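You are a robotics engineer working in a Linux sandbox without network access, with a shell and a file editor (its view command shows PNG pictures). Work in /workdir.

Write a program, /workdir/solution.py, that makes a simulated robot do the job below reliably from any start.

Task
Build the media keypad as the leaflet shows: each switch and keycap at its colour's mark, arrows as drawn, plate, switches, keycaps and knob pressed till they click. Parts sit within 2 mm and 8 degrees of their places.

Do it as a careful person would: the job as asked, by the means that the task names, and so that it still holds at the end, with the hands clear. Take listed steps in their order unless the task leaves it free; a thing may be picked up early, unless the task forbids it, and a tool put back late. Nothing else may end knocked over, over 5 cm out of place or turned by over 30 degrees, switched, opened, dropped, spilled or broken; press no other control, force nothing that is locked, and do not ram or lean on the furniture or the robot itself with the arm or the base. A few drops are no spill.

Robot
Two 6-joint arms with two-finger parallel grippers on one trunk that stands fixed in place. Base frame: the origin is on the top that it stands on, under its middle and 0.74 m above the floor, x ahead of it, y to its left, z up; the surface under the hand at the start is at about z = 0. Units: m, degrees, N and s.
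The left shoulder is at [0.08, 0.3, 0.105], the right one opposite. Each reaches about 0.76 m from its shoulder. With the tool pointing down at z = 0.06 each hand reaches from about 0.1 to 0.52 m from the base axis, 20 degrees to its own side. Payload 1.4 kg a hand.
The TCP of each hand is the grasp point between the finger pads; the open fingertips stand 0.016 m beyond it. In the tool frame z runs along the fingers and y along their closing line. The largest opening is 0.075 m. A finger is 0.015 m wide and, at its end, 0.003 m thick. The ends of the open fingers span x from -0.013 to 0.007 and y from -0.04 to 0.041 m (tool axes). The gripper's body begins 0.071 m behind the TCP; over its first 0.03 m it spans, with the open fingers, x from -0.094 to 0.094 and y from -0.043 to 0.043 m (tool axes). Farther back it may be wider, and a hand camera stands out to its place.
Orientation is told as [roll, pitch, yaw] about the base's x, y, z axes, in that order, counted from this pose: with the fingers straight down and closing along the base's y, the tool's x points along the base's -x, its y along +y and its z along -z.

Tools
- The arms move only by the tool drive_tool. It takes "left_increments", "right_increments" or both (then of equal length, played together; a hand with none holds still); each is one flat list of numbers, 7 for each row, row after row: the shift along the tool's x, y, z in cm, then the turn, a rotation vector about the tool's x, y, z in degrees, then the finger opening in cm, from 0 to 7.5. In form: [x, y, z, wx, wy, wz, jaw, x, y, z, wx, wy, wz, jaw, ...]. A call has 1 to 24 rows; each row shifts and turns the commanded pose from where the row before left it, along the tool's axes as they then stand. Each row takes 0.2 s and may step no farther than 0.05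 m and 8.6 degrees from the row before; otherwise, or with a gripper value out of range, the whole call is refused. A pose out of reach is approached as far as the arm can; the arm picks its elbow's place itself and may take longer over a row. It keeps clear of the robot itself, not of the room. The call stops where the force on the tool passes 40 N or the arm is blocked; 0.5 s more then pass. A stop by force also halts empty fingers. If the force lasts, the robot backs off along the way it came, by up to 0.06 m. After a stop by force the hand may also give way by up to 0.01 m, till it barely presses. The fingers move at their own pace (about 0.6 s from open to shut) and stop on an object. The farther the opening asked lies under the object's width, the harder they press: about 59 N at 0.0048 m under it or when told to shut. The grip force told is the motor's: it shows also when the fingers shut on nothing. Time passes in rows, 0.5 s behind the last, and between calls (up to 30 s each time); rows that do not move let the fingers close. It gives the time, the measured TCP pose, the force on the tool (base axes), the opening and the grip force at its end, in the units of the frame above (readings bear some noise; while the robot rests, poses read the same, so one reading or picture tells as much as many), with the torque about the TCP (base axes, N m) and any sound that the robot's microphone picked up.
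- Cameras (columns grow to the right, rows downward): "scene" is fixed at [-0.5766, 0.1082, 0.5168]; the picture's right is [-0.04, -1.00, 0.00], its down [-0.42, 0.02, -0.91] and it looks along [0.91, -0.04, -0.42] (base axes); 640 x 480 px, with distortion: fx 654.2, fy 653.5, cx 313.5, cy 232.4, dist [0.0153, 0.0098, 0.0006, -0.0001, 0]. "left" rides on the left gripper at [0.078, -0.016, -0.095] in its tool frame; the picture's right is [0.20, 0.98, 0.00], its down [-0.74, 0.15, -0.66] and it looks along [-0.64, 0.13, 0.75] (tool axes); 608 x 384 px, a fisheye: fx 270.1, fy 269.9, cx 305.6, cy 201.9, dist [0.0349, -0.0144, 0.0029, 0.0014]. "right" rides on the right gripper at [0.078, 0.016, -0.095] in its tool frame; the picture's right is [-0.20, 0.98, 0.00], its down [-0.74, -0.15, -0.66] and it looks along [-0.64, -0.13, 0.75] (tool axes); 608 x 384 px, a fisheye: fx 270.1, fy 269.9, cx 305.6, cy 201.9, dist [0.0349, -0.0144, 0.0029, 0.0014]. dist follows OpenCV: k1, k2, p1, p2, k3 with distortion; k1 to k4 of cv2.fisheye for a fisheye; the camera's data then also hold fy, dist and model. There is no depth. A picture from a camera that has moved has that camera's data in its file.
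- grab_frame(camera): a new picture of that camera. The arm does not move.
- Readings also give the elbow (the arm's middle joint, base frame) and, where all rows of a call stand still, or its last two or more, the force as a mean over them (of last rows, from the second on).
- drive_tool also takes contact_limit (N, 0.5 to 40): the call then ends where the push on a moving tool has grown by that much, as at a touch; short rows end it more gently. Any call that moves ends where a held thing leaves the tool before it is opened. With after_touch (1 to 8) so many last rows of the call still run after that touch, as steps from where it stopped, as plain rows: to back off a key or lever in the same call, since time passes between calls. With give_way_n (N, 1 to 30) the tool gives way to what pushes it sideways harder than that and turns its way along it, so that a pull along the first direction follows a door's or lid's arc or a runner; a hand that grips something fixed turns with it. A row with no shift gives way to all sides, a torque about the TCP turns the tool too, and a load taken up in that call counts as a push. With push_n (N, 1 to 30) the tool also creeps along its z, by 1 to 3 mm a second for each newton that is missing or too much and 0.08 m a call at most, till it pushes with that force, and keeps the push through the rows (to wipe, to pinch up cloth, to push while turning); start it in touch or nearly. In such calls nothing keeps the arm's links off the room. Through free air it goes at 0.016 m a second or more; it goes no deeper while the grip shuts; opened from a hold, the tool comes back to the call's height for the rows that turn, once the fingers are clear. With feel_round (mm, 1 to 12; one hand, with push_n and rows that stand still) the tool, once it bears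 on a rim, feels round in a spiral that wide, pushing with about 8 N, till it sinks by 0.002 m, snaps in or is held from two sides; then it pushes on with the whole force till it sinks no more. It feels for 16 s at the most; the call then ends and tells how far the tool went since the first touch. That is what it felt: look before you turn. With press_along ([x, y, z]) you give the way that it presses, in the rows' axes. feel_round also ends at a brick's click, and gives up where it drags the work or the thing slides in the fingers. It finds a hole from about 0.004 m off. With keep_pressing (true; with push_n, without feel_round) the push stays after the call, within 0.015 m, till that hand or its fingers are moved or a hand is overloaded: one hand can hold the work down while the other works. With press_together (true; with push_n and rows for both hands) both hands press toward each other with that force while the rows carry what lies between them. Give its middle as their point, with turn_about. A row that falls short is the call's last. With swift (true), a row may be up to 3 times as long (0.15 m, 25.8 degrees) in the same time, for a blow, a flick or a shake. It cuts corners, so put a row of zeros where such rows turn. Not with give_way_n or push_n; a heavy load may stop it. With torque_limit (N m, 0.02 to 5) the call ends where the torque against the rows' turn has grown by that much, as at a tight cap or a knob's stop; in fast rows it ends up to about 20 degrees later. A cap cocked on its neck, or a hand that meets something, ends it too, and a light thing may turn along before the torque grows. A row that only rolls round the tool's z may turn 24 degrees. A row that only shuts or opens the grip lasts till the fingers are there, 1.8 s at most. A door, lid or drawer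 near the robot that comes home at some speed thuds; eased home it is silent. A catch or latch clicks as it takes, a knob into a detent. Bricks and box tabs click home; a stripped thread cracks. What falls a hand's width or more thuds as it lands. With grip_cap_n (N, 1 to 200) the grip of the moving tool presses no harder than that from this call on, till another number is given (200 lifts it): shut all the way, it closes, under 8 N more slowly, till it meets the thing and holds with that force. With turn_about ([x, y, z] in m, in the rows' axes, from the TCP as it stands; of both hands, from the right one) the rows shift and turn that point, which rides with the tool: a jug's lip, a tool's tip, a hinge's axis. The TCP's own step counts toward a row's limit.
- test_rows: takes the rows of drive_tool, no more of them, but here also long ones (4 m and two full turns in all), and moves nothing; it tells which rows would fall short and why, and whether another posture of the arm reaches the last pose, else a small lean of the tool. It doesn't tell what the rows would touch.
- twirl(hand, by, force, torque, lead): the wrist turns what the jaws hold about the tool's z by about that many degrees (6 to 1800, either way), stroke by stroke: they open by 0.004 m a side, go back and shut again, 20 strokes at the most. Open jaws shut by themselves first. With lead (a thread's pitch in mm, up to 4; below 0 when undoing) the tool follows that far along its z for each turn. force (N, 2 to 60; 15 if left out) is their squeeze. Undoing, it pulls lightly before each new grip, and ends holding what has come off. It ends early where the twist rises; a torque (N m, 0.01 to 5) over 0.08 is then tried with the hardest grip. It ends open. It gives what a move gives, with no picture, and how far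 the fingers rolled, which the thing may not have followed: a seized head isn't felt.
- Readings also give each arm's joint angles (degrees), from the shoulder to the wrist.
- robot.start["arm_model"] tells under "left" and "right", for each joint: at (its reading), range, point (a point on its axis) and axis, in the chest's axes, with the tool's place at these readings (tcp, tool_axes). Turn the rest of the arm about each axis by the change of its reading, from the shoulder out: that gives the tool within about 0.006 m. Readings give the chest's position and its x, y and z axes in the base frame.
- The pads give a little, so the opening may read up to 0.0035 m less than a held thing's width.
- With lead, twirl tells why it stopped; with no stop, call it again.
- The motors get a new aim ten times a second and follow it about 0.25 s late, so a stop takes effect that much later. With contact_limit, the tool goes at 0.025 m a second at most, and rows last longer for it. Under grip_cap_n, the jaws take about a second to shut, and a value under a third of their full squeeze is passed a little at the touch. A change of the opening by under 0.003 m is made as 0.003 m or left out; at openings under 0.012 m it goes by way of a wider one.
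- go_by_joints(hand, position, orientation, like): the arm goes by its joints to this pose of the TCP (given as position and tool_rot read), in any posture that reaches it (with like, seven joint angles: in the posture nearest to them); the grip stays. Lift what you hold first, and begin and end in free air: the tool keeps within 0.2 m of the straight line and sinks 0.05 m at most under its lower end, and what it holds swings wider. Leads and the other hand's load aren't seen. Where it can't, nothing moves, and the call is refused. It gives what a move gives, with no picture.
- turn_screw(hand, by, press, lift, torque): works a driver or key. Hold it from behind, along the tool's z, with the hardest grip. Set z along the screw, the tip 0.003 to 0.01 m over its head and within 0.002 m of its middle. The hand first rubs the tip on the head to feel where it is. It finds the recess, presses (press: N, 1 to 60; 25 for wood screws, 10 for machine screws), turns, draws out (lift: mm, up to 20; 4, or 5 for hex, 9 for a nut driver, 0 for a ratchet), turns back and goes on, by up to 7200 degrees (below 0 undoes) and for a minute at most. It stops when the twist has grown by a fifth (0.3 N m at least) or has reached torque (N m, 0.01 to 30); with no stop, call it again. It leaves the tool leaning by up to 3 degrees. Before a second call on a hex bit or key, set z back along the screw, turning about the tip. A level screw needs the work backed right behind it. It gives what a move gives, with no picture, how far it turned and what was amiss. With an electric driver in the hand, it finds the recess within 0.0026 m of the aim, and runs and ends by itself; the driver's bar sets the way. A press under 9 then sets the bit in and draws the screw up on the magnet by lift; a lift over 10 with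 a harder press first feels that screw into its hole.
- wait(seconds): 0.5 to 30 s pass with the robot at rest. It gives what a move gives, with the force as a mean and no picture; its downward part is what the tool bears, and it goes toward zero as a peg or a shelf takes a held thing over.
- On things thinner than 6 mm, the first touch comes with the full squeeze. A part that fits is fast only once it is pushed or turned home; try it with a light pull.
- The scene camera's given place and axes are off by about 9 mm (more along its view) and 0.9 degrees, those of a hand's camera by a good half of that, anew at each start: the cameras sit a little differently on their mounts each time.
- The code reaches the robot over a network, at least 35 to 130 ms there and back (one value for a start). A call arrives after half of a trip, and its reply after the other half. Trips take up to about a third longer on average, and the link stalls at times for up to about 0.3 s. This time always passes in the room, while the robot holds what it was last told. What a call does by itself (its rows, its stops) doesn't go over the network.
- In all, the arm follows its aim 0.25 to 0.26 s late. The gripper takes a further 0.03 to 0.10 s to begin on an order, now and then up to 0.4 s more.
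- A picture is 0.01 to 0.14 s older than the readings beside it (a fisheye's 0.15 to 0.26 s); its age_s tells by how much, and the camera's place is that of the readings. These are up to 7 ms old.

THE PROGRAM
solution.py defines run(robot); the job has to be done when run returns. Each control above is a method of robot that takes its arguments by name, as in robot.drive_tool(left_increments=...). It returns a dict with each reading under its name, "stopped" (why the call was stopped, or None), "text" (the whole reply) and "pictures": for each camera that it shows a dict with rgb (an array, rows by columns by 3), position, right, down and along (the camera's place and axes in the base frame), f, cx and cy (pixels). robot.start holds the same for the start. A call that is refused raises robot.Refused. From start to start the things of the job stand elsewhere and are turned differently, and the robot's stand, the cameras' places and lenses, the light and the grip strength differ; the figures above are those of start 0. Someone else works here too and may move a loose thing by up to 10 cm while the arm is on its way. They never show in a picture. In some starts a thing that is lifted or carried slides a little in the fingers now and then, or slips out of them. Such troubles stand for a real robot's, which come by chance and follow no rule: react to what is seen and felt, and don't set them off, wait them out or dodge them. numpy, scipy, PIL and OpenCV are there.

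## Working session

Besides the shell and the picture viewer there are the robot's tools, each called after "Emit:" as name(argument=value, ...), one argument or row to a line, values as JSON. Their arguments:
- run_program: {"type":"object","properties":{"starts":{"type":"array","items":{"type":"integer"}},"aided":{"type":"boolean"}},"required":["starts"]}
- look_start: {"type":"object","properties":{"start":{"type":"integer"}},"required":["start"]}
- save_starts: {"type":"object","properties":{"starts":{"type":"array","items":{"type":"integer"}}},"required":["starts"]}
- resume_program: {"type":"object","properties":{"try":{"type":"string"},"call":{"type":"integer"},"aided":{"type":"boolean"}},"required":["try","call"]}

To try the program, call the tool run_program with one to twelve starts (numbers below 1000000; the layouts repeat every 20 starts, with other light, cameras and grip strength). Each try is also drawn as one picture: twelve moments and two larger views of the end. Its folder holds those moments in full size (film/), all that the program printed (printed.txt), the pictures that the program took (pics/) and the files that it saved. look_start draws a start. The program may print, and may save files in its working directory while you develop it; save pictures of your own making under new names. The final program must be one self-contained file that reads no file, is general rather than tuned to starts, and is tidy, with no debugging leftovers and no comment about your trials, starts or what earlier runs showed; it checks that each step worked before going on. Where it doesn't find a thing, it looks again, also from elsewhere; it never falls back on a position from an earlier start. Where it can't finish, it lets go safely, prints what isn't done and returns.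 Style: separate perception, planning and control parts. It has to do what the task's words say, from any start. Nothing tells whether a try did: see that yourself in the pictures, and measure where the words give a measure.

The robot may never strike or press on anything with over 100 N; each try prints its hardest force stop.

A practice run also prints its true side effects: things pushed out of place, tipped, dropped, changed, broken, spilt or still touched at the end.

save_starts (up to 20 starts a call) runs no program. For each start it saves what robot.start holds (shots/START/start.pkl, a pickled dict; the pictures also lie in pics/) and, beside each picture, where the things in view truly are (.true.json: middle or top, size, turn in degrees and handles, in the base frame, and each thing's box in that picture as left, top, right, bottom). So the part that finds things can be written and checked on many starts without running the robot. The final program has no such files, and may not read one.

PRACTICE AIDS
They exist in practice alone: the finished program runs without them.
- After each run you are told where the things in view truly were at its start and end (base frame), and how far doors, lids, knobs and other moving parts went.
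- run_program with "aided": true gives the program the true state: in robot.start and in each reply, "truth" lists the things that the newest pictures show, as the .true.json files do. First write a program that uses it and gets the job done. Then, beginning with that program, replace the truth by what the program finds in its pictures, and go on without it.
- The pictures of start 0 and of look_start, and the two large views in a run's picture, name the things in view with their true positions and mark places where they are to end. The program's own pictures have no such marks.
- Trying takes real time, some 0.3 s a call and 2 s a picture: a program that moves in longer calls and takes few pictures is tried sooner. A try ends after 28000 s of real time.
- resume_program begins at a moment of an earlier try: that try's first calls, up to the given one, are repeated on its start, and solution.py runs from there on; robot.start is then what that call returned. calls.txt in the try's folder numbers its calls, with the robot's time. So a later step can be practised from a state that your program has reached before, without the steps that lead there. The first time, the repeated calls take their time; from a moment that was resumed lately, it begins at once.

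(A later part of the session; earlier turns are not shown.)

View /workdir/runs/036_start212/film.png

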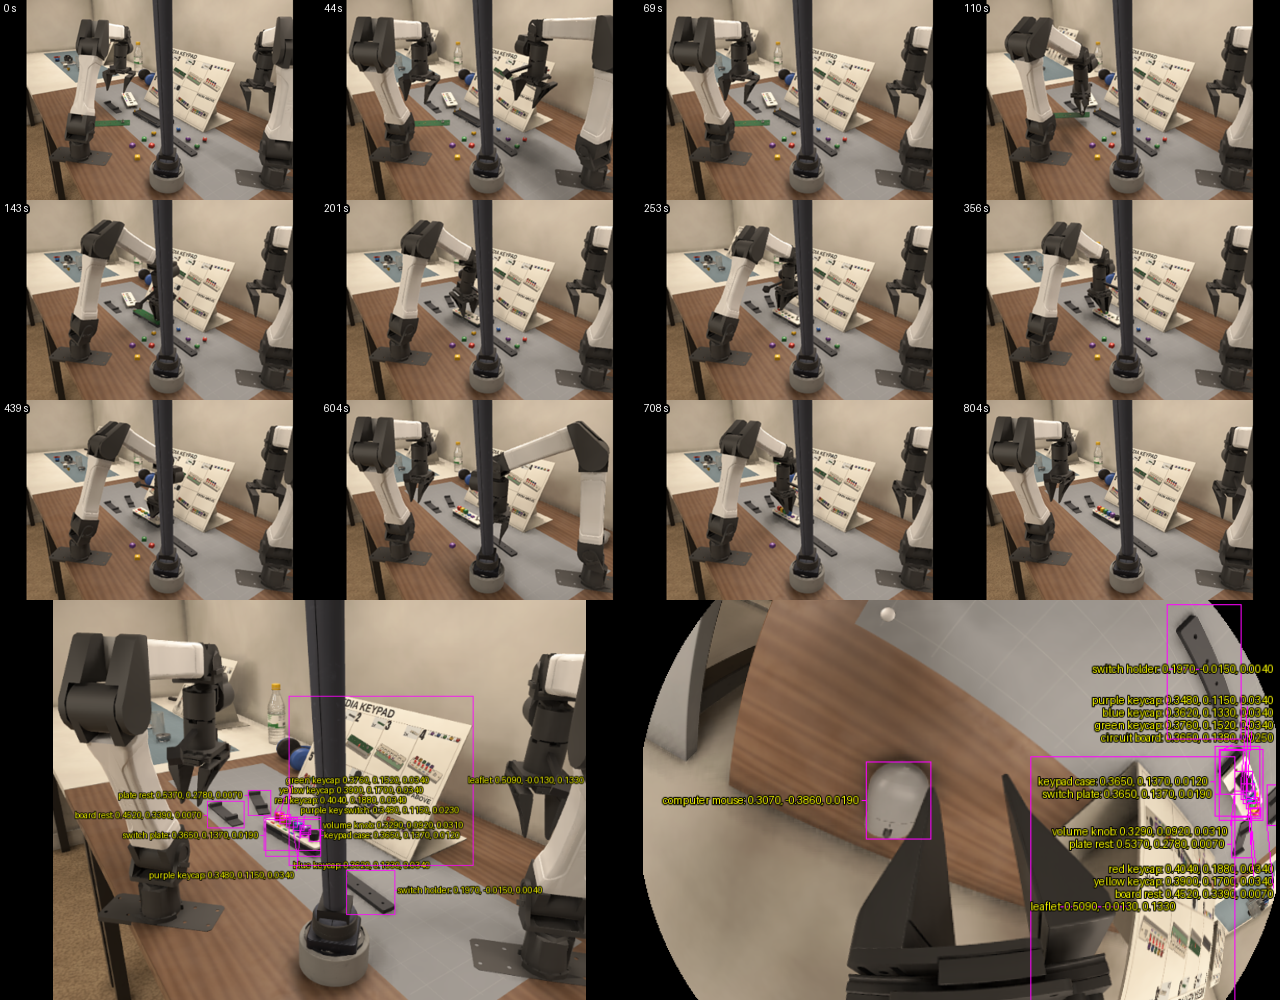

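```bash
cd /workdir; cat src/i_job.py
```

```text
# ======================================================================================
# The job
# ======================================================================================

SURVEY = (np.array([(70, 0, 95, 84, 90, -40), (40, 0, 95, 84, 90, 100), Chain.PARKED]),
          np.array([(20, 20, 75, 76, 90, 0), (0, 0, 95, 84, 90, -75)], float))
BESIDE = [list(itertools.product((-60, 0, 60), (side * 50, side * 75))) for side in (-1, 1)]
SEARCH = np.vstack([np.zeros((2, 2)), ring(1, 0, sides=4)[:, :2], ring(1.8, 0, sides=6)[:, :2]])


class Hitch(Exception):
    """A step did not work, so the job looks again and tries another way."""


class Impasse(Exception):
    """A part cannot be mounted."""


class Job:
    def __init__(self, robot):
        belief = Belief()
        self.arms = [Arm(robot, belief, side) for side in ("left", "right")]
        self.parts = [Part(belief, design) for design in designs()]
        self.keypad = self.parts[0]
        self.sight = Sight(belief, self.arms, self.parts, robot.start["pictures"]["scene"])
        self.planner = Planner(self.arms, self.sight)
        self.active = self.arms[0]
        self.excused = 0    # the missing clicks that pressing again has not brought back
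        self.flaws = []

    # ---- moving

    def check(self, arm, arrived):
        """Makes sure that a move was made and that what was held still is."""
        held = self.sight.held_by(arm)
        if not arrived:
            arm.set_jaws(arm.jaws)
        if held and arm.opening < 2:
            self.sight.lose(held)
            arm.line(raised(arm.pose, HOVER))
            self.look(arm, [held])
            raise Hitch(f"the {held.name} slipped out of the fingers")
        if not arrived:
            raise Hitch(f"the {arm.side} arm was stopped on its way")

    def line(self, arm, goal):
        self.check(arm, arm.line(goal))

    def go(self, arm, joints, jaws=None):
        """Takes an arm to a posture. Where the robot bars the way, its pole is given a wider berth."""
        crowding = self.planner.crowding(arm)
        if crowding > 4:
            arm.line(raised(arm.pose, min(crowding + 12, HOVER)))
        if arm.adrift:
            arm.align_aim(arm.joints)
        if jaws is not None and abs(jaws - arm.jaws) > 2:
            arm.set_jaws(jaws)
        for berth in (0, 30, 55):
            arrived = arm.run(self.planner.route(arm, joints, berth))
            if arrived or arm.reply["stopped"]:
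                break
            arm.align_aim(arm.joints)
        self.check(arm, arrived)

    @staticmethod
    def draw_in(arm):
        """Takes a hand straight back from where it starts, which may be close by the leaflet or behind it."""
        for share in (0.05, 0.1):
            arm.align_aim(arm.joints + share * (Chain.PARKED - arm.joints))
        arm.run(np.linspace(arm.joints, Chain.PARKED, 10)[1:])

    def park(self, arm):
        if np.abs(arm.joints - Chain.PARKED).max() > 5:
            self.go(arm, Chain.PARKED)

    def travel(self, arm, joints, jaws=None):
        """Takes one arm to a posture, with the other out of its way, and readies it for fine moves."""
        if np.isnan(joints).any():
            raise Hitch("the place is out of reach")
        self.park(self.arms[1 - self.arms.index(arm)])
        self.active = arm
        self.go(arm, joints, jaws)
        arm.align_aim(arm.joints)

    # ---- looking

    def look(self, arm, wanted=()):
        view = arm.picture()
        self.sight.survey(arm, view, wanted)
        return view

    def look_round(self, wander=False):
        """Surveys the table with each empty hand: at first from close to the robot, to learn where the leaflet stands."""
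        for postures in SURVEY:
            for arm, joints in itertools.product([arm for arm in self.arms if not self.sight.held_by(arm)], postures):
                with contextlib.suppress(Hitch):
                    self.travel(arm, self.planner.outlook(arm, joints, wander), 75)
                    self.sight.overlook(arm, arm.picture())
            self.sight.leaflet.locate()

    def find(self, part):
        """Follows up sightings till a part is recognised; where they run out, the hands look round again."""
        visited, rounds = [], 0
        while part.frame is None:
            point = self.planner.lead(part, visited)
            if point is None or len(visited) > 8:
                if rounds == 4:
                    raise Impasse(f"the {part.name} is not to be found")
                visited, rounds = [], rounds + 1
                part.lenience = 0.15 * rounds
                self.look_round(wander=True)
                continue
            visited.append(point)
            arm, tool = self.planner.viewpoint(point, part.large, self.active) or (None, None)
            if arm:
                self.planner.shun(arm, tool)
                with contextlib.suppress(Hitch):
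                    self.travel(arm, arm.joints_for(tool))
                    self.look(arm)

    def expect(self, arm, part):
        """Looks at a part that the hand has come to, and makes sure that it is still where it was."""
        before = part.pose
        view = self.look(arm, [part])
        if part.frame is not None and not part.large:
            self.sight.confirm(arm, view, part)
        if part.frame is None or max(gap(before, part.pose)) > 15:
            raise Hitch(f"the {part.name} does not lie as it did")

    # ---- taking and setting down

    def pick(self, leg, part):
        arm = leg.arm

        def over(height):
            return raised(part.pose @ leg.grasp, height)

        def approach(height):
            self.line(arm, over(height))
            before = part.pose
            if self.sight.follow(arm, arm.picture(), part) is False and height > 2:
                part.forget()
            if part.frame is None or gap(before, part.pose)[1] > 15:
                raise Hitch(f"the {part.name} does not lie as it did")

        self.travel(arm, arm.joints_for(over(HOVER)), leg.width + 14)
        self.expect(arm, part)
        approach(20 if part.large else apply(part.pose, part.points)[:, 2].max() - apply(over(0), TIP)[2] + 6)
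        approach(1.5)
        self.check(arm, arm.trim(over(0), TIP, np.array([np.inf, 0.12, np.inf, 0.2, 0.3, 0.6])))
        if gap(over(0), arm.pose)[0] > 3:
            raise Hitch(f"the hand does not get down to the {part.name}")
        arm.set_jaws(0)
        note('GRIP', part.name, arm.opening, twist_between(over(0), arm.pose)[:3])
        if not -4.5 < arm.opening - leg.width < 1.5:
            arm.set_jaws(leg.width + 14)
            arm.line(raised(arm.pose, HOVER))
            part.forget()
            raise Hitch(f"the fingers did not close on the {part.name} as they should")
        part.grip(arm, leg.grasp)
        self.line(arm, raised(arm.pose, HOVER))
        self.look(arm)
        note_held(leg, part)

    def let_go(self, arm, part, width):
        arm.relax()
        arm.set_jaws(width + 8)
        part.pass_to(None, spread((0.7, 0.7, 1.5), 1.5))
        arm.line(raised(arm.pose, HOVER))

    def set_down(self, leg, part):
        """Sets the held part on the table, to take it anew from another side or with the other hand."""
        arm = leg.arm

        def over(height):
            return shift(z=height) @ leg.place @ inverse(part.frame)

        self.travel(arm, arm.joints_for(over(HOVER)))
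        self.look(arm)
        if not self.planner.room().is_clear(leg.place[None], part, 4)[0]:
            raise Hitch("something lies where the part was to be set down")
        if not leg.has_slid(part):
            self.line(arm, over(5))
            self.check(arm, arm.sink(over(-4), part.frame[:3, 3]))
            self.let_go(arm, part, leg.width)
            part.frame = part.settled(part.frame)
            part.loosen((2, 2, 1), (2, 2, 5))
            self.look(arm, [part])

    # ---- mounting

    def sight_in(self, arm, part):
        """Measures the held part and the keypad from close by."""
        view = arm.picture()
        self.sight.follow(arm, view, part)
        if self.sight.follow(arm, view, self.keypad) is False and not part.large:
            raise Hitch("the keypad does not lie as it did")

    def insert(self, leg, part):
        """Lowers the held part into its seat, searching round the aim where it is caught on the rim."""
        arm, design, keypad = leg.arm, part.design, self.keypad

        def over(height, offset=(0, 0)):
            if leg.has_slid(part):
                raise Hitch(f"the {part.name} has turned in the fingers")
            return keypad.pose @ leg.seat @ shift(*offset, height) @ inverse(part.frame)

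        def sitting():
            return inverse(keypad.pose @ leg.seat) @ part.pose

        def has_sunk(highest):
            depth = max(design.sunk, highest - 1.3 - design.rim / 3)
            return sitting()[2, 3] < depth and np.hypot(*sitting()[:2, 3]) < 3 and tilt(sitting()) < 8

        def approach(height, offset=(0, 0)):
            for _ in range(3):
                self.line(arm, over(height, offset))
                self.sight_in(arm, part)
                if max(gap(shift(*offset, height), sitting())) < 2.2 + height / 15:
                    break

        for offsets in BESIDE if part.large else [[(0, 0)]]:
            tool = self.planner.best_view(arm, [over(HOVER, offset) for offset in offsets], keypad)
            self.travel(arm, arm.joints_for(tool))
            self.expect(arm, keypad)
        approach(design.rim + 16)
        clicks, highest = arm.clicks, 0
        for count, offset in enumerate(SEARCH * (1.3 if part.large else 0.7)):
            approach(design.rim + 4, offset)
            tolerances = np.array([np.inf, np.inf, np.inf, 0.06, 0.08, 0.15 if part.large else 0.5])
            self.check(arm, arm.trim(over(design.rim, offset), part.frame[:3, 3], tolerances))
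            if np.hypot(*sitting()[:2, 3] - offset) > 2.5:
                raise Hitch(f"the {arm.side} hand does not follow its aim")
            self.check(arm, arm.sink(over(-2), part.frame[:3, 3]))
            entered = sitting()[2, 3] < (design.rim + design.sunk) / 2 + 0.3
            note_try(self, leg, part, offset, entered)
            if entered or design.rim < 3 or count % 4 == 3:
                self.press(arm, part.frame[:3, 3], design.force)
                part.loosen((0.3, 0.05, 0.5), (0.2, 1, 0.2))
            keypad.loosen((0.3, 0.3, 0), (0, 0, 0.15))
            highest = max(highest, sitting()[2, 3])
            if arm.clicks <= clicks and has_sunk(highest):
                self.sight_in(arm, part)
            if arm.clicks > clicks or has_sunk(highest):
                self.let_go(arm, part, leg.width)
                return self.inspect(arm, part, arm.clicks > clicks)
        if design.reversible and part.tumbled:
            part.reverse()
        raise Hitch(f"the {part.name} does not go in")

    def press(self, arm, point, limit):
        """Pushes down with a point of the tool, harder and harder till something clicks."""
        clicks = arm.clicks
        for force in np.arange(6, max(limit, 6) + 1, 3.7):
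            pushed = arm.push(point, -force * Z)
            note('  press', force, arm.force, arm.clicks - clicks)
            if not pushed or arm.clicks > clicks or np.linalg.norm(arm.force) > 34:
                break
        arm.relax()
        if arm.clicks <= clicks:
            self.check(arm, True)

    def point_at(self, spot):
        """Brings the shut fingertips of the handier arm over a spot, and tells which arm that is."""
        poses = [shift(*spot + 30 * Z) @ turn(Z, yaw) @ pose(rotation=POINTING_DOWN) @ turn(Y, pitch) @ shift(*-TIP)
                 for yaw in range(0, 360, 30) for pitch in (-30, -15, 0, 15)]
        arm, tool = self.planner.handiest(poses, self.active)
        self.planner.shun(arm, tool)
        self.travel(arm, arm.joints_for(tool), 0)
        return arm

    def poke(self, arm, part, point, force):
        """Presses on the point of a part that the shut fingertips stand over."""
        axes = pose(rotation=arm.pose[:3, :3])

        def over(height):
            return shift(*apply(part.pose, point) + height * Z) @ axes @ shift(*-TIP)

        self.line(arm, over(5))
        self.sight.follow(arm, arm.picture(), self.keypad)
        self.check(arm, arm.trim(over(2), TIP, np.array([np.inf, np.inf, np.inf, 0.15, 0.15, np.inf])))
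        self.check(arm, arm.sink(over(-3), TIP))
        self.press(arm, TIP, force)
        arm.line(raised(arm.pose, HOVER))

    def tamp(self, part):
        """Presses a part home that stands in its seat but has not clicked."""
        arm = self.point_at(apply(part.pose, part.design.crown))
        self.look(arm, [part])
        if part.frame is None or not self.sight.is_seated(part, 2.5):
            raise Hitch(f"the {part.name} does not stand in its seat")
        clicks = arm.clicks
        part.tampings += 1
        self.poke(arm, part, part.design.crown, part.design.force + 4)
        part.loosen(0.7, 1.5)
        self.inspect(arm, part, arm.clicks > clicks)

    def missing_clicks(self):
        return sum(part.design.force > 0 for part in self.sight.mounted) - sum(arm.clicks for arm in self.arms)

    def secure(self):
        """Where a mounted part has popped loose, presses on the top of each stack in turn till it has clicked back."""
        mounted = self.sight.mounted
        tops = list({part.design.seat[0]: part for part in mounted if part.design.force}.values())
        for top in 2 * (tops[:0:-1] or tops):
            if self.missing_clicks() > self.excused:
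                print(f"A part has come loose, so the {top.name} is pressed again.")
                with contextlib.suppress(Hitch):
                    self.find(self.keypad)
                    crown = apply(mounted[top], top.design.crown)
                    arm = self.point_at(apply(self.keypad.pose, crown))
                    self.expect(arm, self.keypad)
                    self.poke(arm, self.keypad, crown, max(part.design.force for part in mounted))
        self.excused = max(self.missing_clicks(), 0)

    def inspect(self, arm, part, clicked):
        """Looks how a part sits in its seat, and counts it as mounted once it has clicked.

        So is one that sits truly and yields no more to the fingertips, as its click may have gone unheard.
        """
        self.keypad.loosen((0.5, 0.5, 0), (0, 0, 0.3))
        view = arm.picture()
        seen = self.sight.follow(arm, view, part)
        self.sight.follow(arm, view, self.keypad)
        note_seated(part, (seen, clicked), twist_between(np.eye(4), self.sight.sitting(part)[1]))
        if clicked or (seen and part.tampings >= 2 and self.sight.is_seated(part, 1.2)):
            if part.has_arrow and gap(np.eye(4), self.sight.sitting(part)[1])[1] > 45:
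                self.flaws.append(f"the arrow of the {part.name} points the wrong way")
            self.sight.mount(part)
        elif seen is False:
            part.forget()

    def advance(self, part):
        """Takes the next step toward mounting a part."""
        self.find(self.keypad)
        self.find(part)
        if self.sight.is_seated(part, 3 if part.large else 2.2) and part.tampings < 2:
            return self.tamp(part) if part.design.force else self.sight.mount(part)
        leg = self.planner.leg(part, self.keypad) or (part.holder and self.planner.riddance(part))
        if not leg:
            self.planner.forgive()
            if not part.holder:
                part.forget()
            raise Hitch(f"there is no way to bring the {part.name} to its place")
        tool = (leg.place if part.holder else part.pose) @ leg.grasp
        try:
            (self.pick if not part.holder else self.set_down if leg.seat is None else self.insert)(leg, part)
        except Hitch:
            self.planner.shun(leg.arm, tool)
            if leg.arm.adrift and not part.holder and part.frame is not None:
                part.forget()
            raise

    def mount(self, part):
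        self.planner.forgive()
        for _ in range(30):
            try:
                self.advance(part)
            except Hitch as hitch:
                print(f"Trying again: {hitch}.")
                note('HITCH', hitch)
            if not part.holder:
                self.secure()
            if part in self.sight.mounted:
                return
        raise Impasse(f"the {part.name} could not be mounted")

    def build(self):
        for arm in self.arms:
            self.sight.overlook(arm, arm.view)
            self.draw_in(arm)
        self.sight.leaflet.locate()
        self.look_round()
        for part in self.parts[1:]:
            self.mount(part)

    def withdraw(self):
        """Sets down what a hand still holds and takes both hands clear."""
        self.planner.forgive()
        for arm, _ in itertools.product(self.arms, range(6)):
            with contextlib.suppress(Hitch):
                held = self.sight.held_by(arm)
                leg = held and self.planner.riddance(held)
                if leg:
                    self.planner.shun(arm, leg.place @ leg.grasp)
                    self.set_down(leg, held)
                if not self.sight.held_by(arm):
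                    self.park(arm)

    def report(self):
        undone = self.flaws + [f"the {part.name} is not mounted" for part in self.parts[1:] if part not in self.sight.mounted]
        if self.missing_clicks() > 0:
            undone.append("not every mounted part was heard to click")
        print(f"Not finished: {'; '.join(undone)}." if undone else "The keypad is built.")


def run(robot):
    job = JOB[0] = Job(robot)
    try:
        job.build()
    except (Impasse, ValueError) as trouble:
        job.flaws.append(str(trouble))
    finally:
        job.withdraw()
        job.report()
```

```bash
cd /workdir; cat src/f_plan.py; ls runs/036_start212/pics | grep -v json | tr '\n' ' '; sed -n 470,560p runs/036_start212/calls.txt | tr '\n' ';'
```

```text
# ======================================================================================
# Planning
# ======================================================================================

HOVER = 40.0
STOPOVER = 18.0     # the cost of setting a part down and taking it anew
TOO_COSTLY = 150.0
BERTH = 25.0        # the extra room round the pole where a place is free to choose


def rise(tools):
    """The way up for a tool that keeps its pads in their planes."""
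    closing = tools[..., :3, 1]
    return unit(Z - closing * closing[..., 2:])


def raised(tools, height):
    tools = tools.copy()
    tools[..., :3, 3] += height * rise(tools)
    return tools


def widened(image, radius):
    size = 2 * round(radius / Ground.CELL) + 1
    return cv2.dilate(image, cv2.getStructuringElement(cv2.MORPH_ELLIPSE, (size, size)))


class Room:
    """What a plan has to keep clear of: the table, the known parts, clutter and the leaflet."""

    CLUTTER = 18

    def __init__(self, ground, leaflet, parts, berth):
        self.ground, self.leaflet, self.berth = ground, leaflet, berth
        self.tops = np.zeros(ground.SHAPE, np.float32)
        solids = [apply(part.pose, solid.vertices) for part in parts for solid in part.solids]
        for points in sorted(solids, key=lambda points: points[:, 2].max()):
            cv2.fillConvexPoly(self.tops, cv2.convexHull(np.int32(ground.cells(points)[::-1]).T), points[:, 2].max())
        heights = np.maximum(self.tops, self.CLUTTER * np.float32(ground.labels == Ground.CLUTTER))
        self.near, self.wide = widened(heights, 4), widened(heights, 12)

    def crowding(self, tools, opening, load, moving):
        """Cost of each tool pose. A hand on its way needs more room than one that is placed, its body more than its tips."""
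        probes = hand_probes(opening)
        points, body = apply(tools, np.vstack([probes, load])), np.flatnonzero(probes[:, 2] < -40)
        cells = self.ground.cells(points)

        def sunk(tops, among=slice(None)):
            return (tops[cells] - points[..., 2])[..., among].max(-1)

        intrusion = self.leaflet.intrusion(points).max(-1)
        cost = 0.5 * (intrusion + 25).clip(0) + 60 * ramp(intrusion, -3, 15) + 100 * ramp(sunk(self.tops), 0, 2)
        if moving:
            return cost + (sunk(self.wide) + 22).clip(0)
        cost += 5 * ramp(sunk(self.near), 0, 4) + 1.5 * ramp(sunk(self.wide), 0, 8)
        return cost + 20 * ramp(sunk(self.near, body), 0, 4)

    def is_clear(self, places, part, margin):
        """Whether a part would have the table to itself at each of these places."""
        heights = self.wide if margin > 4 else self.near
        return heights[self.ground.cells(apply(places, part.contour()))].max(1, initial=0) == 0

    def cost(self, arm, joints, opening, moving=False, load=np.zeros((0, 3))):
        """Cost of each posture, from the joints' limits, the robot itself and the room."""
        margin = arm.chain.margin(joints)
        costs = np.where(margin > 1, (10 - margin).clip(0) ** 2 / 20, np.inf)
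        able = margin > 1
        centres, radii = hand_balls(opening, arm.chain.sign)
        centres, radii = np.vstack([centres, load]), np.r_[radii, np.zeros(len(load))]
        clearance = arm.chain.clearance(joints[able], centres, radii, self.berth)
        crowding = self.crowding(arm.tools_at(joints[able]), opening, load, moving)
        stretched = (75 - joints[able, 2]).clip(0) / 14
        costs[able] += (20 - clearance).clip(0) ** 2 / 18 + crowding + (not moving) * stretched ** 2
        return costs


@dataclass
class Leg:
    """One carry: the arm, the tool's pose on the part, and where the part goes."""

    arm: Hand
    grasp: np.ndarray
    width: float
    place: np.ndarray
    seat: np.ndarray    # the part's pose in the keypad; none where it is only set down on the way

    def has_slid(self, part):
        """Whether the held part sits so differently by now that the carry has to be planned anew."""
        return max(gap(inverse(self.grasp), part.frame)) > 5.5


class Planner:
    """Chooses routes, points of view and grasps, and shuns those that have failed."""

    def __init__(self, arms, sight):
        self.arms, self.sight = arms, sight
        self.failures = []
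        self.random = np.random.default_rng(1)

    def room(self, without=None, berth=0):
        lying = [part for part in self.sight.known() if part is not without and not part.holder]
        return Room(self.sight.ground, self.sight.leaflet, lying, berth)

    def _load(self, arm):
        held = self.sight.held_by(arm)
        return apply(held.frame, held.contour()) if held else np.zeros((0, 3))

    def crowding(self, arm):
        """How much too near to things the hand is for setting out."""
        return self.room().crowding(arm.pose, arm.opening, self._load(arm), True)

    def shun(self, arm, tool):
        self.failures.append((arm, tool))

    def forgive(self):
        self.failures = []

    def _shunning(self, arm, tools):
        counts = np.zeros(len(tools))
        for failed, tool in self.failures:
            alike = (tools[:, :3, :3] * tool[:3, :3]).sum((1, 2)) > 1 + 2 * np.cos(20 * DEG)
            counts += (failed is arm) * alike * (np.linalg.norm(tools[:, :3, 3] - tool[:3, 3], axis=1) < 25)
        return counts * (5 + 2 * counts)

    def _bent(self, room, arm, start, goal):
        """The straight way between two postures, bent as far as needed but never swung outward, with its worst cost."""
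        load, usual, best = self._load(arm), np.array([10, 10, 12, 10, 10, 20]), np.zeros((2, 6))
        low, high = arm.chain.LOW + 1.5, arm.chain.HIGH - 1.5
        low[0] = min(start[0], goal[0]) - 2
        shares = (1 - np.cos(np.linspace(0, np.pi, 25)))[:, None] / 2
        straight = start + shares * (goal - start)
        bows = np.sin(np.pi * shares).clip(0) ** 0.7 * np.c_[np.ones(25), 1 - 2 * shares]
        ends = room.cost(arm, straight[[0, -1]], arm.opening, True, load).clip(0, 500)
        excused = (ends * ramp(np.c_[shares, 1 - shares], 0.2, 0)).max(1)
        for scale in (1, 1, 0.5, 1.5, 0.7, 0.3) * 3:
            steps = scale * self.random.standard_normal((40, 2, 6)) * self.random.uniform(0, 1.4, (40, 2, 1))
            bends = np.vstack([[best, 0.7 * best], best + steps]).clip(-3, 3)
            paths = np.clip(straight + bows @ (bends * usual), low, high)
            costs = room.cost(arm, paths.reshape(-1, 6), arm.opening, True, load).reshape(len(paths), -1)
            excess = (costs - excused).clip(0, 500)
            choice = ((excess + excess ** 2 / 4).sum(1) + 4 * (bends ** 2).sum((1, 2))).argmin()
            best = bends[choice]
            if excess[choice].max() < 4:
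                break
        return paths[choice, 2::2], excess[choice].max()

    def route(self, arm, goal, berth):
        """Joint angles on the way to a goal. Where the direct way is barred, the hand is drawn in on the way."""
        room, start, options = self.room(berth=berth), arm.joints, []
        first, last = (np.r_[joints[0], Chain.PARKED[1:5], joints[5]] for joints in (start, goal))
        for stations in ((start, goal), (start, first, goal), (start, last, goal), (start, first, last, goal)):
            paths, costs = zip(*(self._bent(room, arm, *ends) for ends in zip(stations, stations[1:])))
            options.append((max(costs) + len(stations), np.vstack(paths)))
            if max(costs) < 6:
                break
        note('route', arm.side, goal, 'costs', np.array([option[0] for option in options]))
        return min(options, key=lambda option: option[0])[1]

    def outlook(self, arm, joints, wander):
        """A posture for a survey near the given one, drawn in as far as it takes to stay well off the leaflet."""
        shares = np.linspace(0, 1, 6)
        joints = joints + wander * self.random.uniform((0, -4, 0, -8, -10, -18), (10, 0, 4, 0, 10, 18))
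        postures = joints + shares[:, None] * np.minimum(joints[1] + 20, 30) * np.array([0, -1, 0.9, 0.1, 0, 0])
        nearness = self.sight.leaflet.intrusion(apply(arm.tools_at(postures), hand_probes(75))).max(1) + 80
        return postures[(self.room().cost(arm, postures, 75, True) + 0.2 * nearness.clip(0) + 3 * shares).argmin()]

    def _viewing(self, room, arm, tools, points):
        """Cost of looking at some points from each tool pose."""
        costs = room.cost(arm, arm.joints_for(tools), arm.opening, True, self._load(arm))
        return costs + 15 * (1 - self.sight.visible(arm, tools, points)) + (tilt(-tools) / 20) ** 2

    def best_view(self, arm, tools, part):
        """The tool pose among these that is easiest to reach and shows the most of a part."""
        return tools[self._viewing(self.room(), arm, np.array(tools), apply(part.pose, part.contour())).argmin()]

    def handiest(self, tools, active):
        """The arm and the tool pose among these that are best for pressing down with shut fingers."""
        room, tools = self.room(), np.array(tools)
        costs = np.array([room.cost(arm, arm.joints_for(tools), 0) + self._shunning(arm, tools)
                          + (tilt(-tools) / 10) ** 2 + 3 * (arm is not active) for arm in self.arms])
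        arm, tool = np.unravel_index(costs.argmin(), costs.shape)
        return self.arms[arm], tools[tool]

    def lead(self, part, visited):
        """The most promising point at which to look for a part, given those looked at already, or None."""
        sight, tone = self.sight, part.design.tone
        tones, area = (COLOURS, 90) if tone == "white" else ([tone], 7000 if part.large else 300)
        blobs = [blob for blob in sight.sightings if blob.tone in tones
                 and abs(np.log(blob.area / area)) < 1.9 and not sight.leaflet.hides(blob.eye, blob.ray)]
        points = np.array([blob.at(10) for blob in blobs]).reshape(-1, 3)
        near = 70 if part.large else 25
        backing = (np.linalg.norm(points[:, None] - points, axis=-1) < near).sum(1).clip(0, 4)
        shadows = 3 * (tone == "black" and not part.large)
        leads = [(blob.distance / 200 + abs(np.log(blob.area / area)) + shadows - count / 2, point)
                 for blob, point, count in zip(blobs, points, backing)]
        if part.last_seen is not None:
            around = ring(85, 10, *part.last_seen[:2], 5)
            leads += [(1.5, np.r_[part.last_seen[:2], 10]), *((4, point) for point in around[sight.outside(around) < 30])]
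        visits = [sum(np.linalg.norm(point - before) < near for before in visited) for _, point in leads]
        leads = [(cost + sight.outside(point) / 100 + 3 * count, point)
                 for (cost, point), count in zip(leads, visits) if sight.leaflet.intrusion(point) < 0]
        cost, point = min(leads, key=lambda lead: lead[0], default=(np.inf, None))
        return point if cost < 6.5 else None

    def viewpoint(self, point, large, active):
        """An arm and a tool pose from which a part at a point would show well, or None."""
        distance, radius = (235, 85) if large else (170, 25)
        around = np.vstack([point, *(ring(size, point[2], *point[:2], 8) for size in (radius / 2, radius))])
        axes = np.array([turn(Z, yaw) @ pose(rotation=POINTING_DOWN) @ turn(Y, pitch) @ turn(X, lean)
                         for yaw in range(0, 360, 30) for pitch in (-20, 0, 20, 40) for lean in (-25, 0, 25)])
        gazes = unit(np.array([(-0.34, 0, 0.94), (-0.5, 0, 0.87), (-0.35, 0.45, 0.82), (-0.35, -0.45, 0.82)]))
        slant = np.arccos(-gazes @ axes[:, 2, :3].T).ravel() / DEG
        room, options = self.room(), []
        for arm, other in zip(self.arms, self.arms[::-1]):
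            tools = np.vstack([pose(point) @ axes @ pose(-arm.seat[:3, 3] - distance * gaze) for gaze in gazes])
            costs = self._viewing(room, arm, tools, around) + self._shunning(arm, tools) + ((slant - 20) / 15) ** 2
            costs += 2 * (arm is not active) + 25 * bool(self.sight.held_by(other))
            options.append((costs.min(), arm, tools[costs.argmin()]))
        cost, arm, tool = min(options, key=lambda option: option[0])
        note('viewpoint', point, arm.side, cost)
        return (arm, tool) if cost < TOO_COSTLY / 3 else None

    def _holding(self, room, places, grasps, widths, spare, upright):
        """Cost of holding a part at each place, for each arm and each grasp. Narrow grasps are the safer ones."""
        tools = np.array(places)[:, None] @ grasps
        lean = tilt(-tools)
        able = lean < 55
        costs = np.full((len(places), len(self.arms), len(grasps)), np.inf)
        for index, arm in enumerate(self.arms):
            there, above = (room.cost(arm, arm.joints_for(raised(tools[able], height)), min(widths) + spare)
                            for height in (0, HOVER))
            costs[:, index][able] = (np.maximum(there, above) + self._shunning(arm, tools[able])
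                                     + upright * (lean[able] / 15) ** 2)
        return (costs + widths - min(widths)).reshape(len(places), -1)

    def _stopovers(self, room, part, rest):
        """Poses on bare table at which a part may be set down."""
        spots = self.sight.bare_spots(room, 24, 60 if part.large else 25)
        places = np.array([shift(*spot) @ turn(Z, yaw) @ rest for spot in spots for yaw in range(0, 360, 30)]).reshape(-1, 4, 4)
        return places[room.is_clear(places, part, 12)]

    def riddance(self, part):
        """The carry that sets a held part down as it is, or None."""
        room, arm, grasp = self.room(berth=BERTH), part.holder, inverse(part.frame)
        lying = pose(rotation=part.pose[:3, :3])
        places = self._stopovers(room, part, shift(z=-apply(lying, part.points)[:, 2].min()) @ lying)
        costs = room.cost(arm, arm.joints_for(places @ grasp), arm.opening + 10) + self._shunning(arm, places @ grasp)
        costs += np.linalg.norm(places[:, :3, 3] - part.pose[:3, 3], axis=1) / 100
        return Leg(arm, grasp, arm.opening + 2, places[costs.argmin()], None) if (costs < TOO_COSTLY).any() else None

    def _rescue(self, room, part, worth):
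        """A pinch from above on whatever a hemmed-in part turns to the fingers, if one costs less than it is worth."""
        options = []
        for yaw in range(0, 360, 15):
            points = apply(turn(Z, -yaw) @ part.pose, part.points)
            middle, width = (points.min(0) + points.max(0)) / 2, np.ptp(points[:, 1])
            ways = np.array(list(itertools.product((0, -3, 3, -6, 6), range(-30, 31, 15))))
            grasps = np.array([inverse(part.pose) @ turn(Z, yaw) @ pose(middle + (aside, 0, -2.5), POINTING_DOWN)
                               @ turn(Y, pitch) @ shift(*-TIP) for aside, pitch in ways])
            costs = self._holding(room, [part.pose], grasps, np.full(len(ways), width), 14, 0.5).reshape(2, -1)
            costs += np.abs(ways[:, 0]) / 2 + width / 4
            arm, grasp = np.unravel_index(costs.argmin(), costs.shape)
            options.append((costs.min(), Leg(self.arms[arm], grasps[grasp], width, part.pose, None)))
        cost, leg = min(options, key=lambda option: option[0])
        note('rescue', part.name, leg.arm.side, cost, worth, leg.width)
        return leg if cost < min(worth, TOO_COSTLY / 2) else None

    def leg(self, part, keypad):
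        """The first carry of the cheapest way to bring a part to its seat, or None."""
        design, room = part.design, self.room(without=part)
        grasps, widths = map(list, zip(*design.grasps()))
        if part.holder:
            grasps, widths = grasps + [inverse(part.frame)], widths + [max(widths[0], part.holder.opening + 1)]
        grasps = np.array(grasps)
        if part.holder:
            start = np.full((len(self.arms), len(grasps)), np.inf)
            start[self.arms.index(part.holder), -1] = 0
        else:
            start = self._holding(room, [part.pose], grasps, widths, 14, 0.5)
            rescue = not part.large and start.min() > 2 * STOPOVER and self._rescue(room, part, start.min() - STOPOVER)
            if rescue:
                return rescue
        seats = [self.sight.seat(part) @ turn(Z, yaw) for yaw in design.turns]
        places = [keypad.pose @ seat for seat in seats]
        by_corners = np.tile(np.array(widths) > widths[0] + 3, len(self.arms))
        upright = 1.3 if part.large else 6
        to_go = seated = self._holding(room, places, grasps, widths, 8, upright) + TOO_COSTLY * by_corners
        there, room.berth = seated[:0], BERTH
        for index, rest in enumerate(design.resting(design.tips)[:1 if part.large else None]):
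            worth = STOPOVER * (2.5 if index else 1)
            stops = self._stopovers(room, part, rest) if (start.ravel() + to_go).min() > worth else []
            if len(stops):
                places, seats = places + list(stops), seats + [None] * len(stops)
                there = np.vstack([there, self._holding(room, stops, grasps, widths, 14, 0.5)])
                for _ in range(2):
                    to_go = np.vstack([seated, there + STOPOVER + (there + to_go.min(0)).min(1, keepdims=True)])
        totals = start.ravel() + to_go
        place, choice = np.unravel_index(totals.argmin(), totals.shape)
        arm, grasp = divmod(choice, len(grasps))
        note('leg', part.name, self.arms[arm].side, 'cost', totals.min(), start.ravel()[choice], 'tilt', tilt(-grasps[grasp]), 'to', places[place][:3, 3], 'SEAT' if seats[place] is not None else 'STOPOVER')
        if totals.min() < TOO_COSTLY:
            return Leg(self.arms[arm], grasps[grasp], widths[grasp], places[place], seats[place])
        return None


000_left.png 000_right.png 000_scene.png 012_left.png 018_left.png 023_left.png 028_right.png 034_right.png 039_right.png 044_left.png 049_left.png 055_right.png 060_right.png 068_left.png 073_left.png 076_left.png 080_left.png 086_left.png 090_left.png 095_left.png 099_left.png 102_left.png 117_left.png 122_left.png 128_left.png 132_left.png 135_left.png 146_left.png 151_left.png 155_left.png 159_left.png 162_left.png 181_left.png 188_left.png 191_left.png 194_left.png 199_left.png 205_left.png 208_left.png 211_left.png 221_left.png 226_left.png 230_left.png 233_left.png 238_left.png 243_left.png 246_left.png 249_left.png 265_left.png 270_left.png 274_left.png 277_left.png 289_left.png 295_left.png 298_left.png 301_left.png 316_left.png 322_left.png 326_left.png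 329_left.png 336_left.png 340_left.png 343_left.png 347_left.png 359_left.png 364_left.png 368_left.png 371_left.png 375_left.png 379_left.png 382_left.png 385_left.png 396_left.png 401_left.png 404_left.png 407_left.png 416_left.png 420_left.png 423_left.png 426_left.png 437_left.png 442_left.png 445_left.png 448_left.png 455_left.png 460_left.png 463_left.png 466_left.png 479_left.png 486_left.png 489_left.png 492_left.png 496_left.png 501_left.png 504_left.png 507_left.png 518_left.png 524_right.png 527_right.png 536_right.png 541_right.png 544_right.png 547_right.png 557_right.png 563_right.png 570_right.png 578_left.png 581_left.png 584_left.png 597_left.png 602_left.png 605_left.png 608_left.png 621_left.png 626_left.png 629_left.png 632_left.png 638_left.png 642_left.png 645_left.png 648_left.png 661_left.png 667_left.png 670_left.png 673_left.png 680_left.png 684_left.png 688_left.png 691_left.png 702_left.png 470 578.8 s drive_tool;471 580.4 s drive_tool;472 581.2 s drive_tool;473 581.3 s grab_frame;474 585.4 s drive_tool;475 586.9 s drive_tool;476 590.9 s drive_tool;477 591.8 s go_by_joints;478 592.6 s drive_tool;479 592.7 s grab_frame;480 595.4 s drive_tool;481 596.2 s drive_tool;482 596.3 s grab_frame;483 597.3 s drive_tool;484 598.1 s drive_tool;485 599.8 s drive_tool;486 600.6 s go_by_joints;487 604.5 s drive_tool;488 605.3 s go_by_joints;489 606.1 s drive_tool;490 606.2 s grab_frame;491 609.1 s drive_tool;492 612.2 s drive_tool;493 613.0 s go_by_joints;494 613.8 s drive_tool;495 613.9 s grab_frame;496 616.5 s drive_tool;497 617.3 s drive_tool;498 617.4 s grab_frame;499 618.5 s drive_tool;500 619.3 s drive_tool;501 619.4 s grab_frame;502 620.6 s drive_tool;503 621.8 s drive_tool;504 623.0 s drive_tool;505 624.2 s drive_tool;506 625.5 s drive_tool;507 626.7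 s drive_tool;508 627.7 s drive_tool;509 629.3 s drive_tool;510 630.1 s drive_tool;511 630.2 s grab_frame;512 637.3 s drive_tool;513 639.1 s drive_tool;514 639.9 s go_by_joints;515 640.7 s drive_tool;516 640.8 s grab_frame;517 642.9 s drive_tool;518 644.5 s drive_tool;519 645.3 s drive_tool;520 646.4 s drive_tool;521 648.0 s drive_tool;522 648.8 s drive_tool;523 648.9 s grab_frame;524 654.8 s drive_tool;525 656.0 s drive_tool;526 656.8 s drive_tool;527 662.2 s drive_tool;528 663.3 s drive_tool;529 664.1 s go_by_joints;530 664.9 s drive_tool;531 665.0 s grab_frame;532 667.7 s drive_tool;533 668.5 s drive_tool;534 668.6 s grab_frame;535 669.6 s drive_tool;536 670.4 s drive_tool;537 670.5 s grab_frame;538 671.8 s drive_tool;539 673.0 s drive_tool;540 674.2 s drive_tool;541 675.4 s drive_tool;542 676.7 s drive_tool;543 677.9 s drive_tool;544 679.1 s drive_tool;545 680.3 s drive_tool;546 681.3 s drive_tool;547 683.0 s drive_tool;548 683.8 s drive_tool;549 683.9 s grab_frame;550 689.9 s drive_tool;551 692.5 s drive_tool;552 693.3 s go_by_joints;553 694.1 s drive_tool;554 694.2 s grab_frame;555 696.2 s drive_tool;556 697.0 s drive_tool;557 697.1 s grab_frame;558 698.4 s drive_tool;559 699.2 s drive_tool;560 699.3 s grab_frame;
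```

```bash
cd /workdir; cat > dev/probe_text.py <<'EOF'
def run(robot):
    print(robot.start.get("stopped"))
    print(robot.start["text"])
EOF
cp dev/probe_text.py solution.py
```

```text
(no output)
```

Emit:
resume_program(
  try="036_start212",
  call=484,
)

```text
start 212: the program ran to its end; ended at 598 s after 0 calls; force stops 0; side effects: none; picture: runs/037_start212/film.png
truly, at the start (base frame, m): keypad case middle [0.365, 0.137, 0.012], turned -128.0 degrees; circuit board middle [0.293, 0.293, 0.01], turned -74.0 degrees; switch plate middle [0.537, 0.278, 0.016], turned -152.0 degrees; red key switch middle [0.234, -0.108, 0.009], turned 81.0 degrees; yellow key switch middle [0.239, 0.087, 0.009], turned 153.0 degrees; green key switch middle [0.184, -0.081, 0.009], turned 56.0 degrees; blue key switch middle [0.288, -0.004, 0.009], turned 18.0 degrees; purple key switch middle [0.224, -0.047, 0.009], turned 129.0 degrees; red keycap middle [0.16, 0.079, 0.006], turned 70.0 degrees; yellow keycap middle [0.082, 0.111, 0.006], turned -166.0 degrees; green keycap middle [0.196, 0.115, 0.006], turned 10.0 degrees; purple keycap middle [0.147, 0.147, 0.006], turned -113.0 degrees; volume knob middle [0.351, 0.033, 0.008], turned -113.0 degrees; board rest middle [0.452, 0.339, 0.007], turned -135.0 degrees; computer mouse middle [0.307, -0.386, 0.019], turned -120.0 degrees; plate rest middle [0.537, 0.278, 0.007], turned -152.0 degrees
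truly, at the end (base frame, m): keypad case middle [0.365, 0.137, 0.012], turned -128.0 degrees; circuit board middle [0.365, 0.138, 0.025], turned -128.0 degrees; switch plate middle [0.365, 0.137, 0.019], turned -128.0 degrees; green key switch middle [0.376, 0.152, 0.023], turned -128.0 degrees; blue key switch middle [0.362, 0.133, 0.023], turned 52.0 degrees; red keycap middle [0.404, 0.188, 0.034], turned 142.0 degrees; yellow keycap middle [0.39, 0.17, 0.034], turned -128.0 degrees; green keycap middle [0.376, 0.152, 0.034], turned -128.0 degrees; blue keycap middle [0.081, 0.007, 0.006], turned -138.0 degrees; purple keycap middle [0.147, 0.147, 0.006], turned -113.0 degrees; volume knob middle [0.351, 0.033, 0.008], turned -113.0 degrees; switch holder middle [0.197, -0.015, 0.004], turned -135.0 degrees; board rest middle [0.452, 0.339, 0.007], turned -135.0 degrees; plate rest middle [0.537, 0.278, 0.007], turned -152.0 degrees; leaflet middle [0.507, -0.011, 0.133], turned -132.0 degrees; computer mouse middle [0.307, -0.386, 0.019], turned -120.0 degrees
None
time: 598.1
left_position: [0.2071, 0.3004, 0.1491]
left_tool_rot: [0.1, -3.2, 0.1]
left_contact_force: [1.1, -0.3, 0.8]
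left_mean force: [0.89, -0.25, 0.63]
left_torque: [-0.04, 0.01, 0.02]
left_grip_width: 0.0258
left_gripper_force: 0.1
left_joint angles: [-0.1, -20.4, 0.0, 115.2, 81.9, 90.1, 0.1]
left_elbow: [-0.0119, 0.2999, 0.3531]
right_position: [0.0798, 0.0126, 0.0334]
right_tool_rot: [1.4, -1.2, 38.9]
right_contact_force: [0.7, 0.3, 0.9]
right_mean force: [-0.04, -0.23, 0.85]
right_torque: [-0.01, 0.02, -0.01]
right_grip_width: 0.0316
right_gripper_force: 0.1
right_joint angles: [80.9, 17.3, 0.0, 105.6, 55.3, 89.7, 41.9]
right_elbow: [0.0759, -0.2031, 0.3571]
right joints allow a turn about the tool's z of: [0.0, -30.0]
chest position: [0.0002, -0.0001, 0.1047]
chest axes: [[1.0, 0.0, 0.0], [0.0, 1.0, 0.0], [0.0, 0.0, 1.0]]
```

Emit:
resume_program(
  try="036_start212",
  call=483,
)

```text
start 212: the program ran to its end; ended at 597 s after 0 calls; force stops 0; side effects: none; picture: runs/038_start212/film.png
truly, at the start (base frame, m): keypad case middle [0.365, 0.137, 0.012], turned -128.0 degrees; circuit board middle [0.293, 0.293, 0.01], turned -74.0 degrees; switch plate middle [0.537, 0.278, 0.016], turned -152.0 degrees; red key switch middle [0.234, -0.108, 0.009], turned 81.0 degrees; yellow key switch middle [0.239, 0.087, 0.009], turned 153.0 degrees; green key switch middle [0.184, -0.081, 0.009], turned 56.0 degrees; blue key switch middle [0.288, -0.004, 0.009], turned 18.0 degrees; purple key switch middle [0.224, -0.047, 0.009], turned 129.0 degrees; red keycap middle [0.16, 0.079, 0.006], turned 70.0 degrees; yellow keycap middle [0.082, 0.111, 0.006], turned -166.0 degrees; green keycap middle [0.196, 0.115, 0.006], turned 10.0 degrees; purple keycap middle [0.147, 0.147, 0.006], turned -113.0 degrees; volume knob middle [0.351, 0.033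, 0.008], turned -113.0 degrees; board rest middle [0.452, 0.339, 0.007], turned -135.0 degrees; computer mouse middle [0.307, -0.386, 0.019], turned -120.0 degrees; plate rest middle [0.537, 0.278, 0.007], turned -152.0 degrees
truly, at the end (base frame, m): keypad case middle [0.365, 0.137, 0.012], turned -128.0 degrees; circuit board middle [0.365, 0.138, 0.025], turned -128.0 degrees; switch plate middle [0.365, 0.137, 0.019], turned -128.0 degrees; green key switch middle [0.376, 0.152, 0.023], turned -128.0 degrees; blue key switch middle [0.362, 0.133, 0.023], turned 52.0 degrees; red keycap middle [0.404, 0.188, 0.034], turned 142.0 degrees; yellow keycap middle [0.39, 0.17, 0.034], turned -128.0 degrees; green keycap middle [0.376, 0.152, 0.034], turned -128.0 degrees; blue keycap middle [0.081, 0.007, 0.006], turned -138.0 degrees; purple keycap middle [0.147, 0.147, 0.006], turned -113.0 degrees; volume knob middle [0.351, 0.033, 0.008], turned -113.0 degrees; switch holder middle [0.197, -0.015, 0.004], turned -135.0 degrees; board rest middle [0.452, 0.339, 0.007], turned -135.0 degrees; plate rest middle [0.537, 0.278, 0.007], turned -152.0 degrees; leaflet middle [0.507, -0.011, 0.133], turned -132.0 degrees; computer mouse middle [0.307, -0.386, 0.019], turned -120.0 degrees
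None
time: 597.3
left_position: [0.2071, 0.3004, 0.1491]
left_tool_rot: [0.1, -3.2, 0.1]
left_contact_force: [1.1, -0.3, 0.8]
left_torque: [-0.03, 0.0, 0.01]
left_grip_width: 0.0258
left_gripper_force: 0.1
left_joint angles: [-0.1, -20.4, 0.0, 115.2, 81.9, 90.1, 0.1]
left_elbow: [-0.0119, 0.3, 0.3529]
right_position: [0.0799, 0.0125, 0.0337]
right_tool_rot: [1.4, -1.2, 38.9]
right_contact_force: [-0.5, -0.3, 0.3]
right_torque: [0.0, 0.03, 0.02]
right_grip_width: 0.0316
right_gripper_force: 0.1
right_joint angles: [80.9, 17.3, 0.0, 105.6, 55.3, 89.7, 41.9]
right_elbow: [0.0761, -0.2029, 0.357]
right hand out of reach, approached as far as the arm can: row 2 (row 2: the arm would meet the robot's body; short by 0.006 m and 1.0 degrees)
right joints allow a turn about the tool's z of: [0.0, -30.0]
chest position: [0.0002, -0.0001, 0.1047]
chest axes: [[1.0, 0.0, 0.0], [0.0, 1.0, 0.0], [0.0, 0.0, 1.0]]
```

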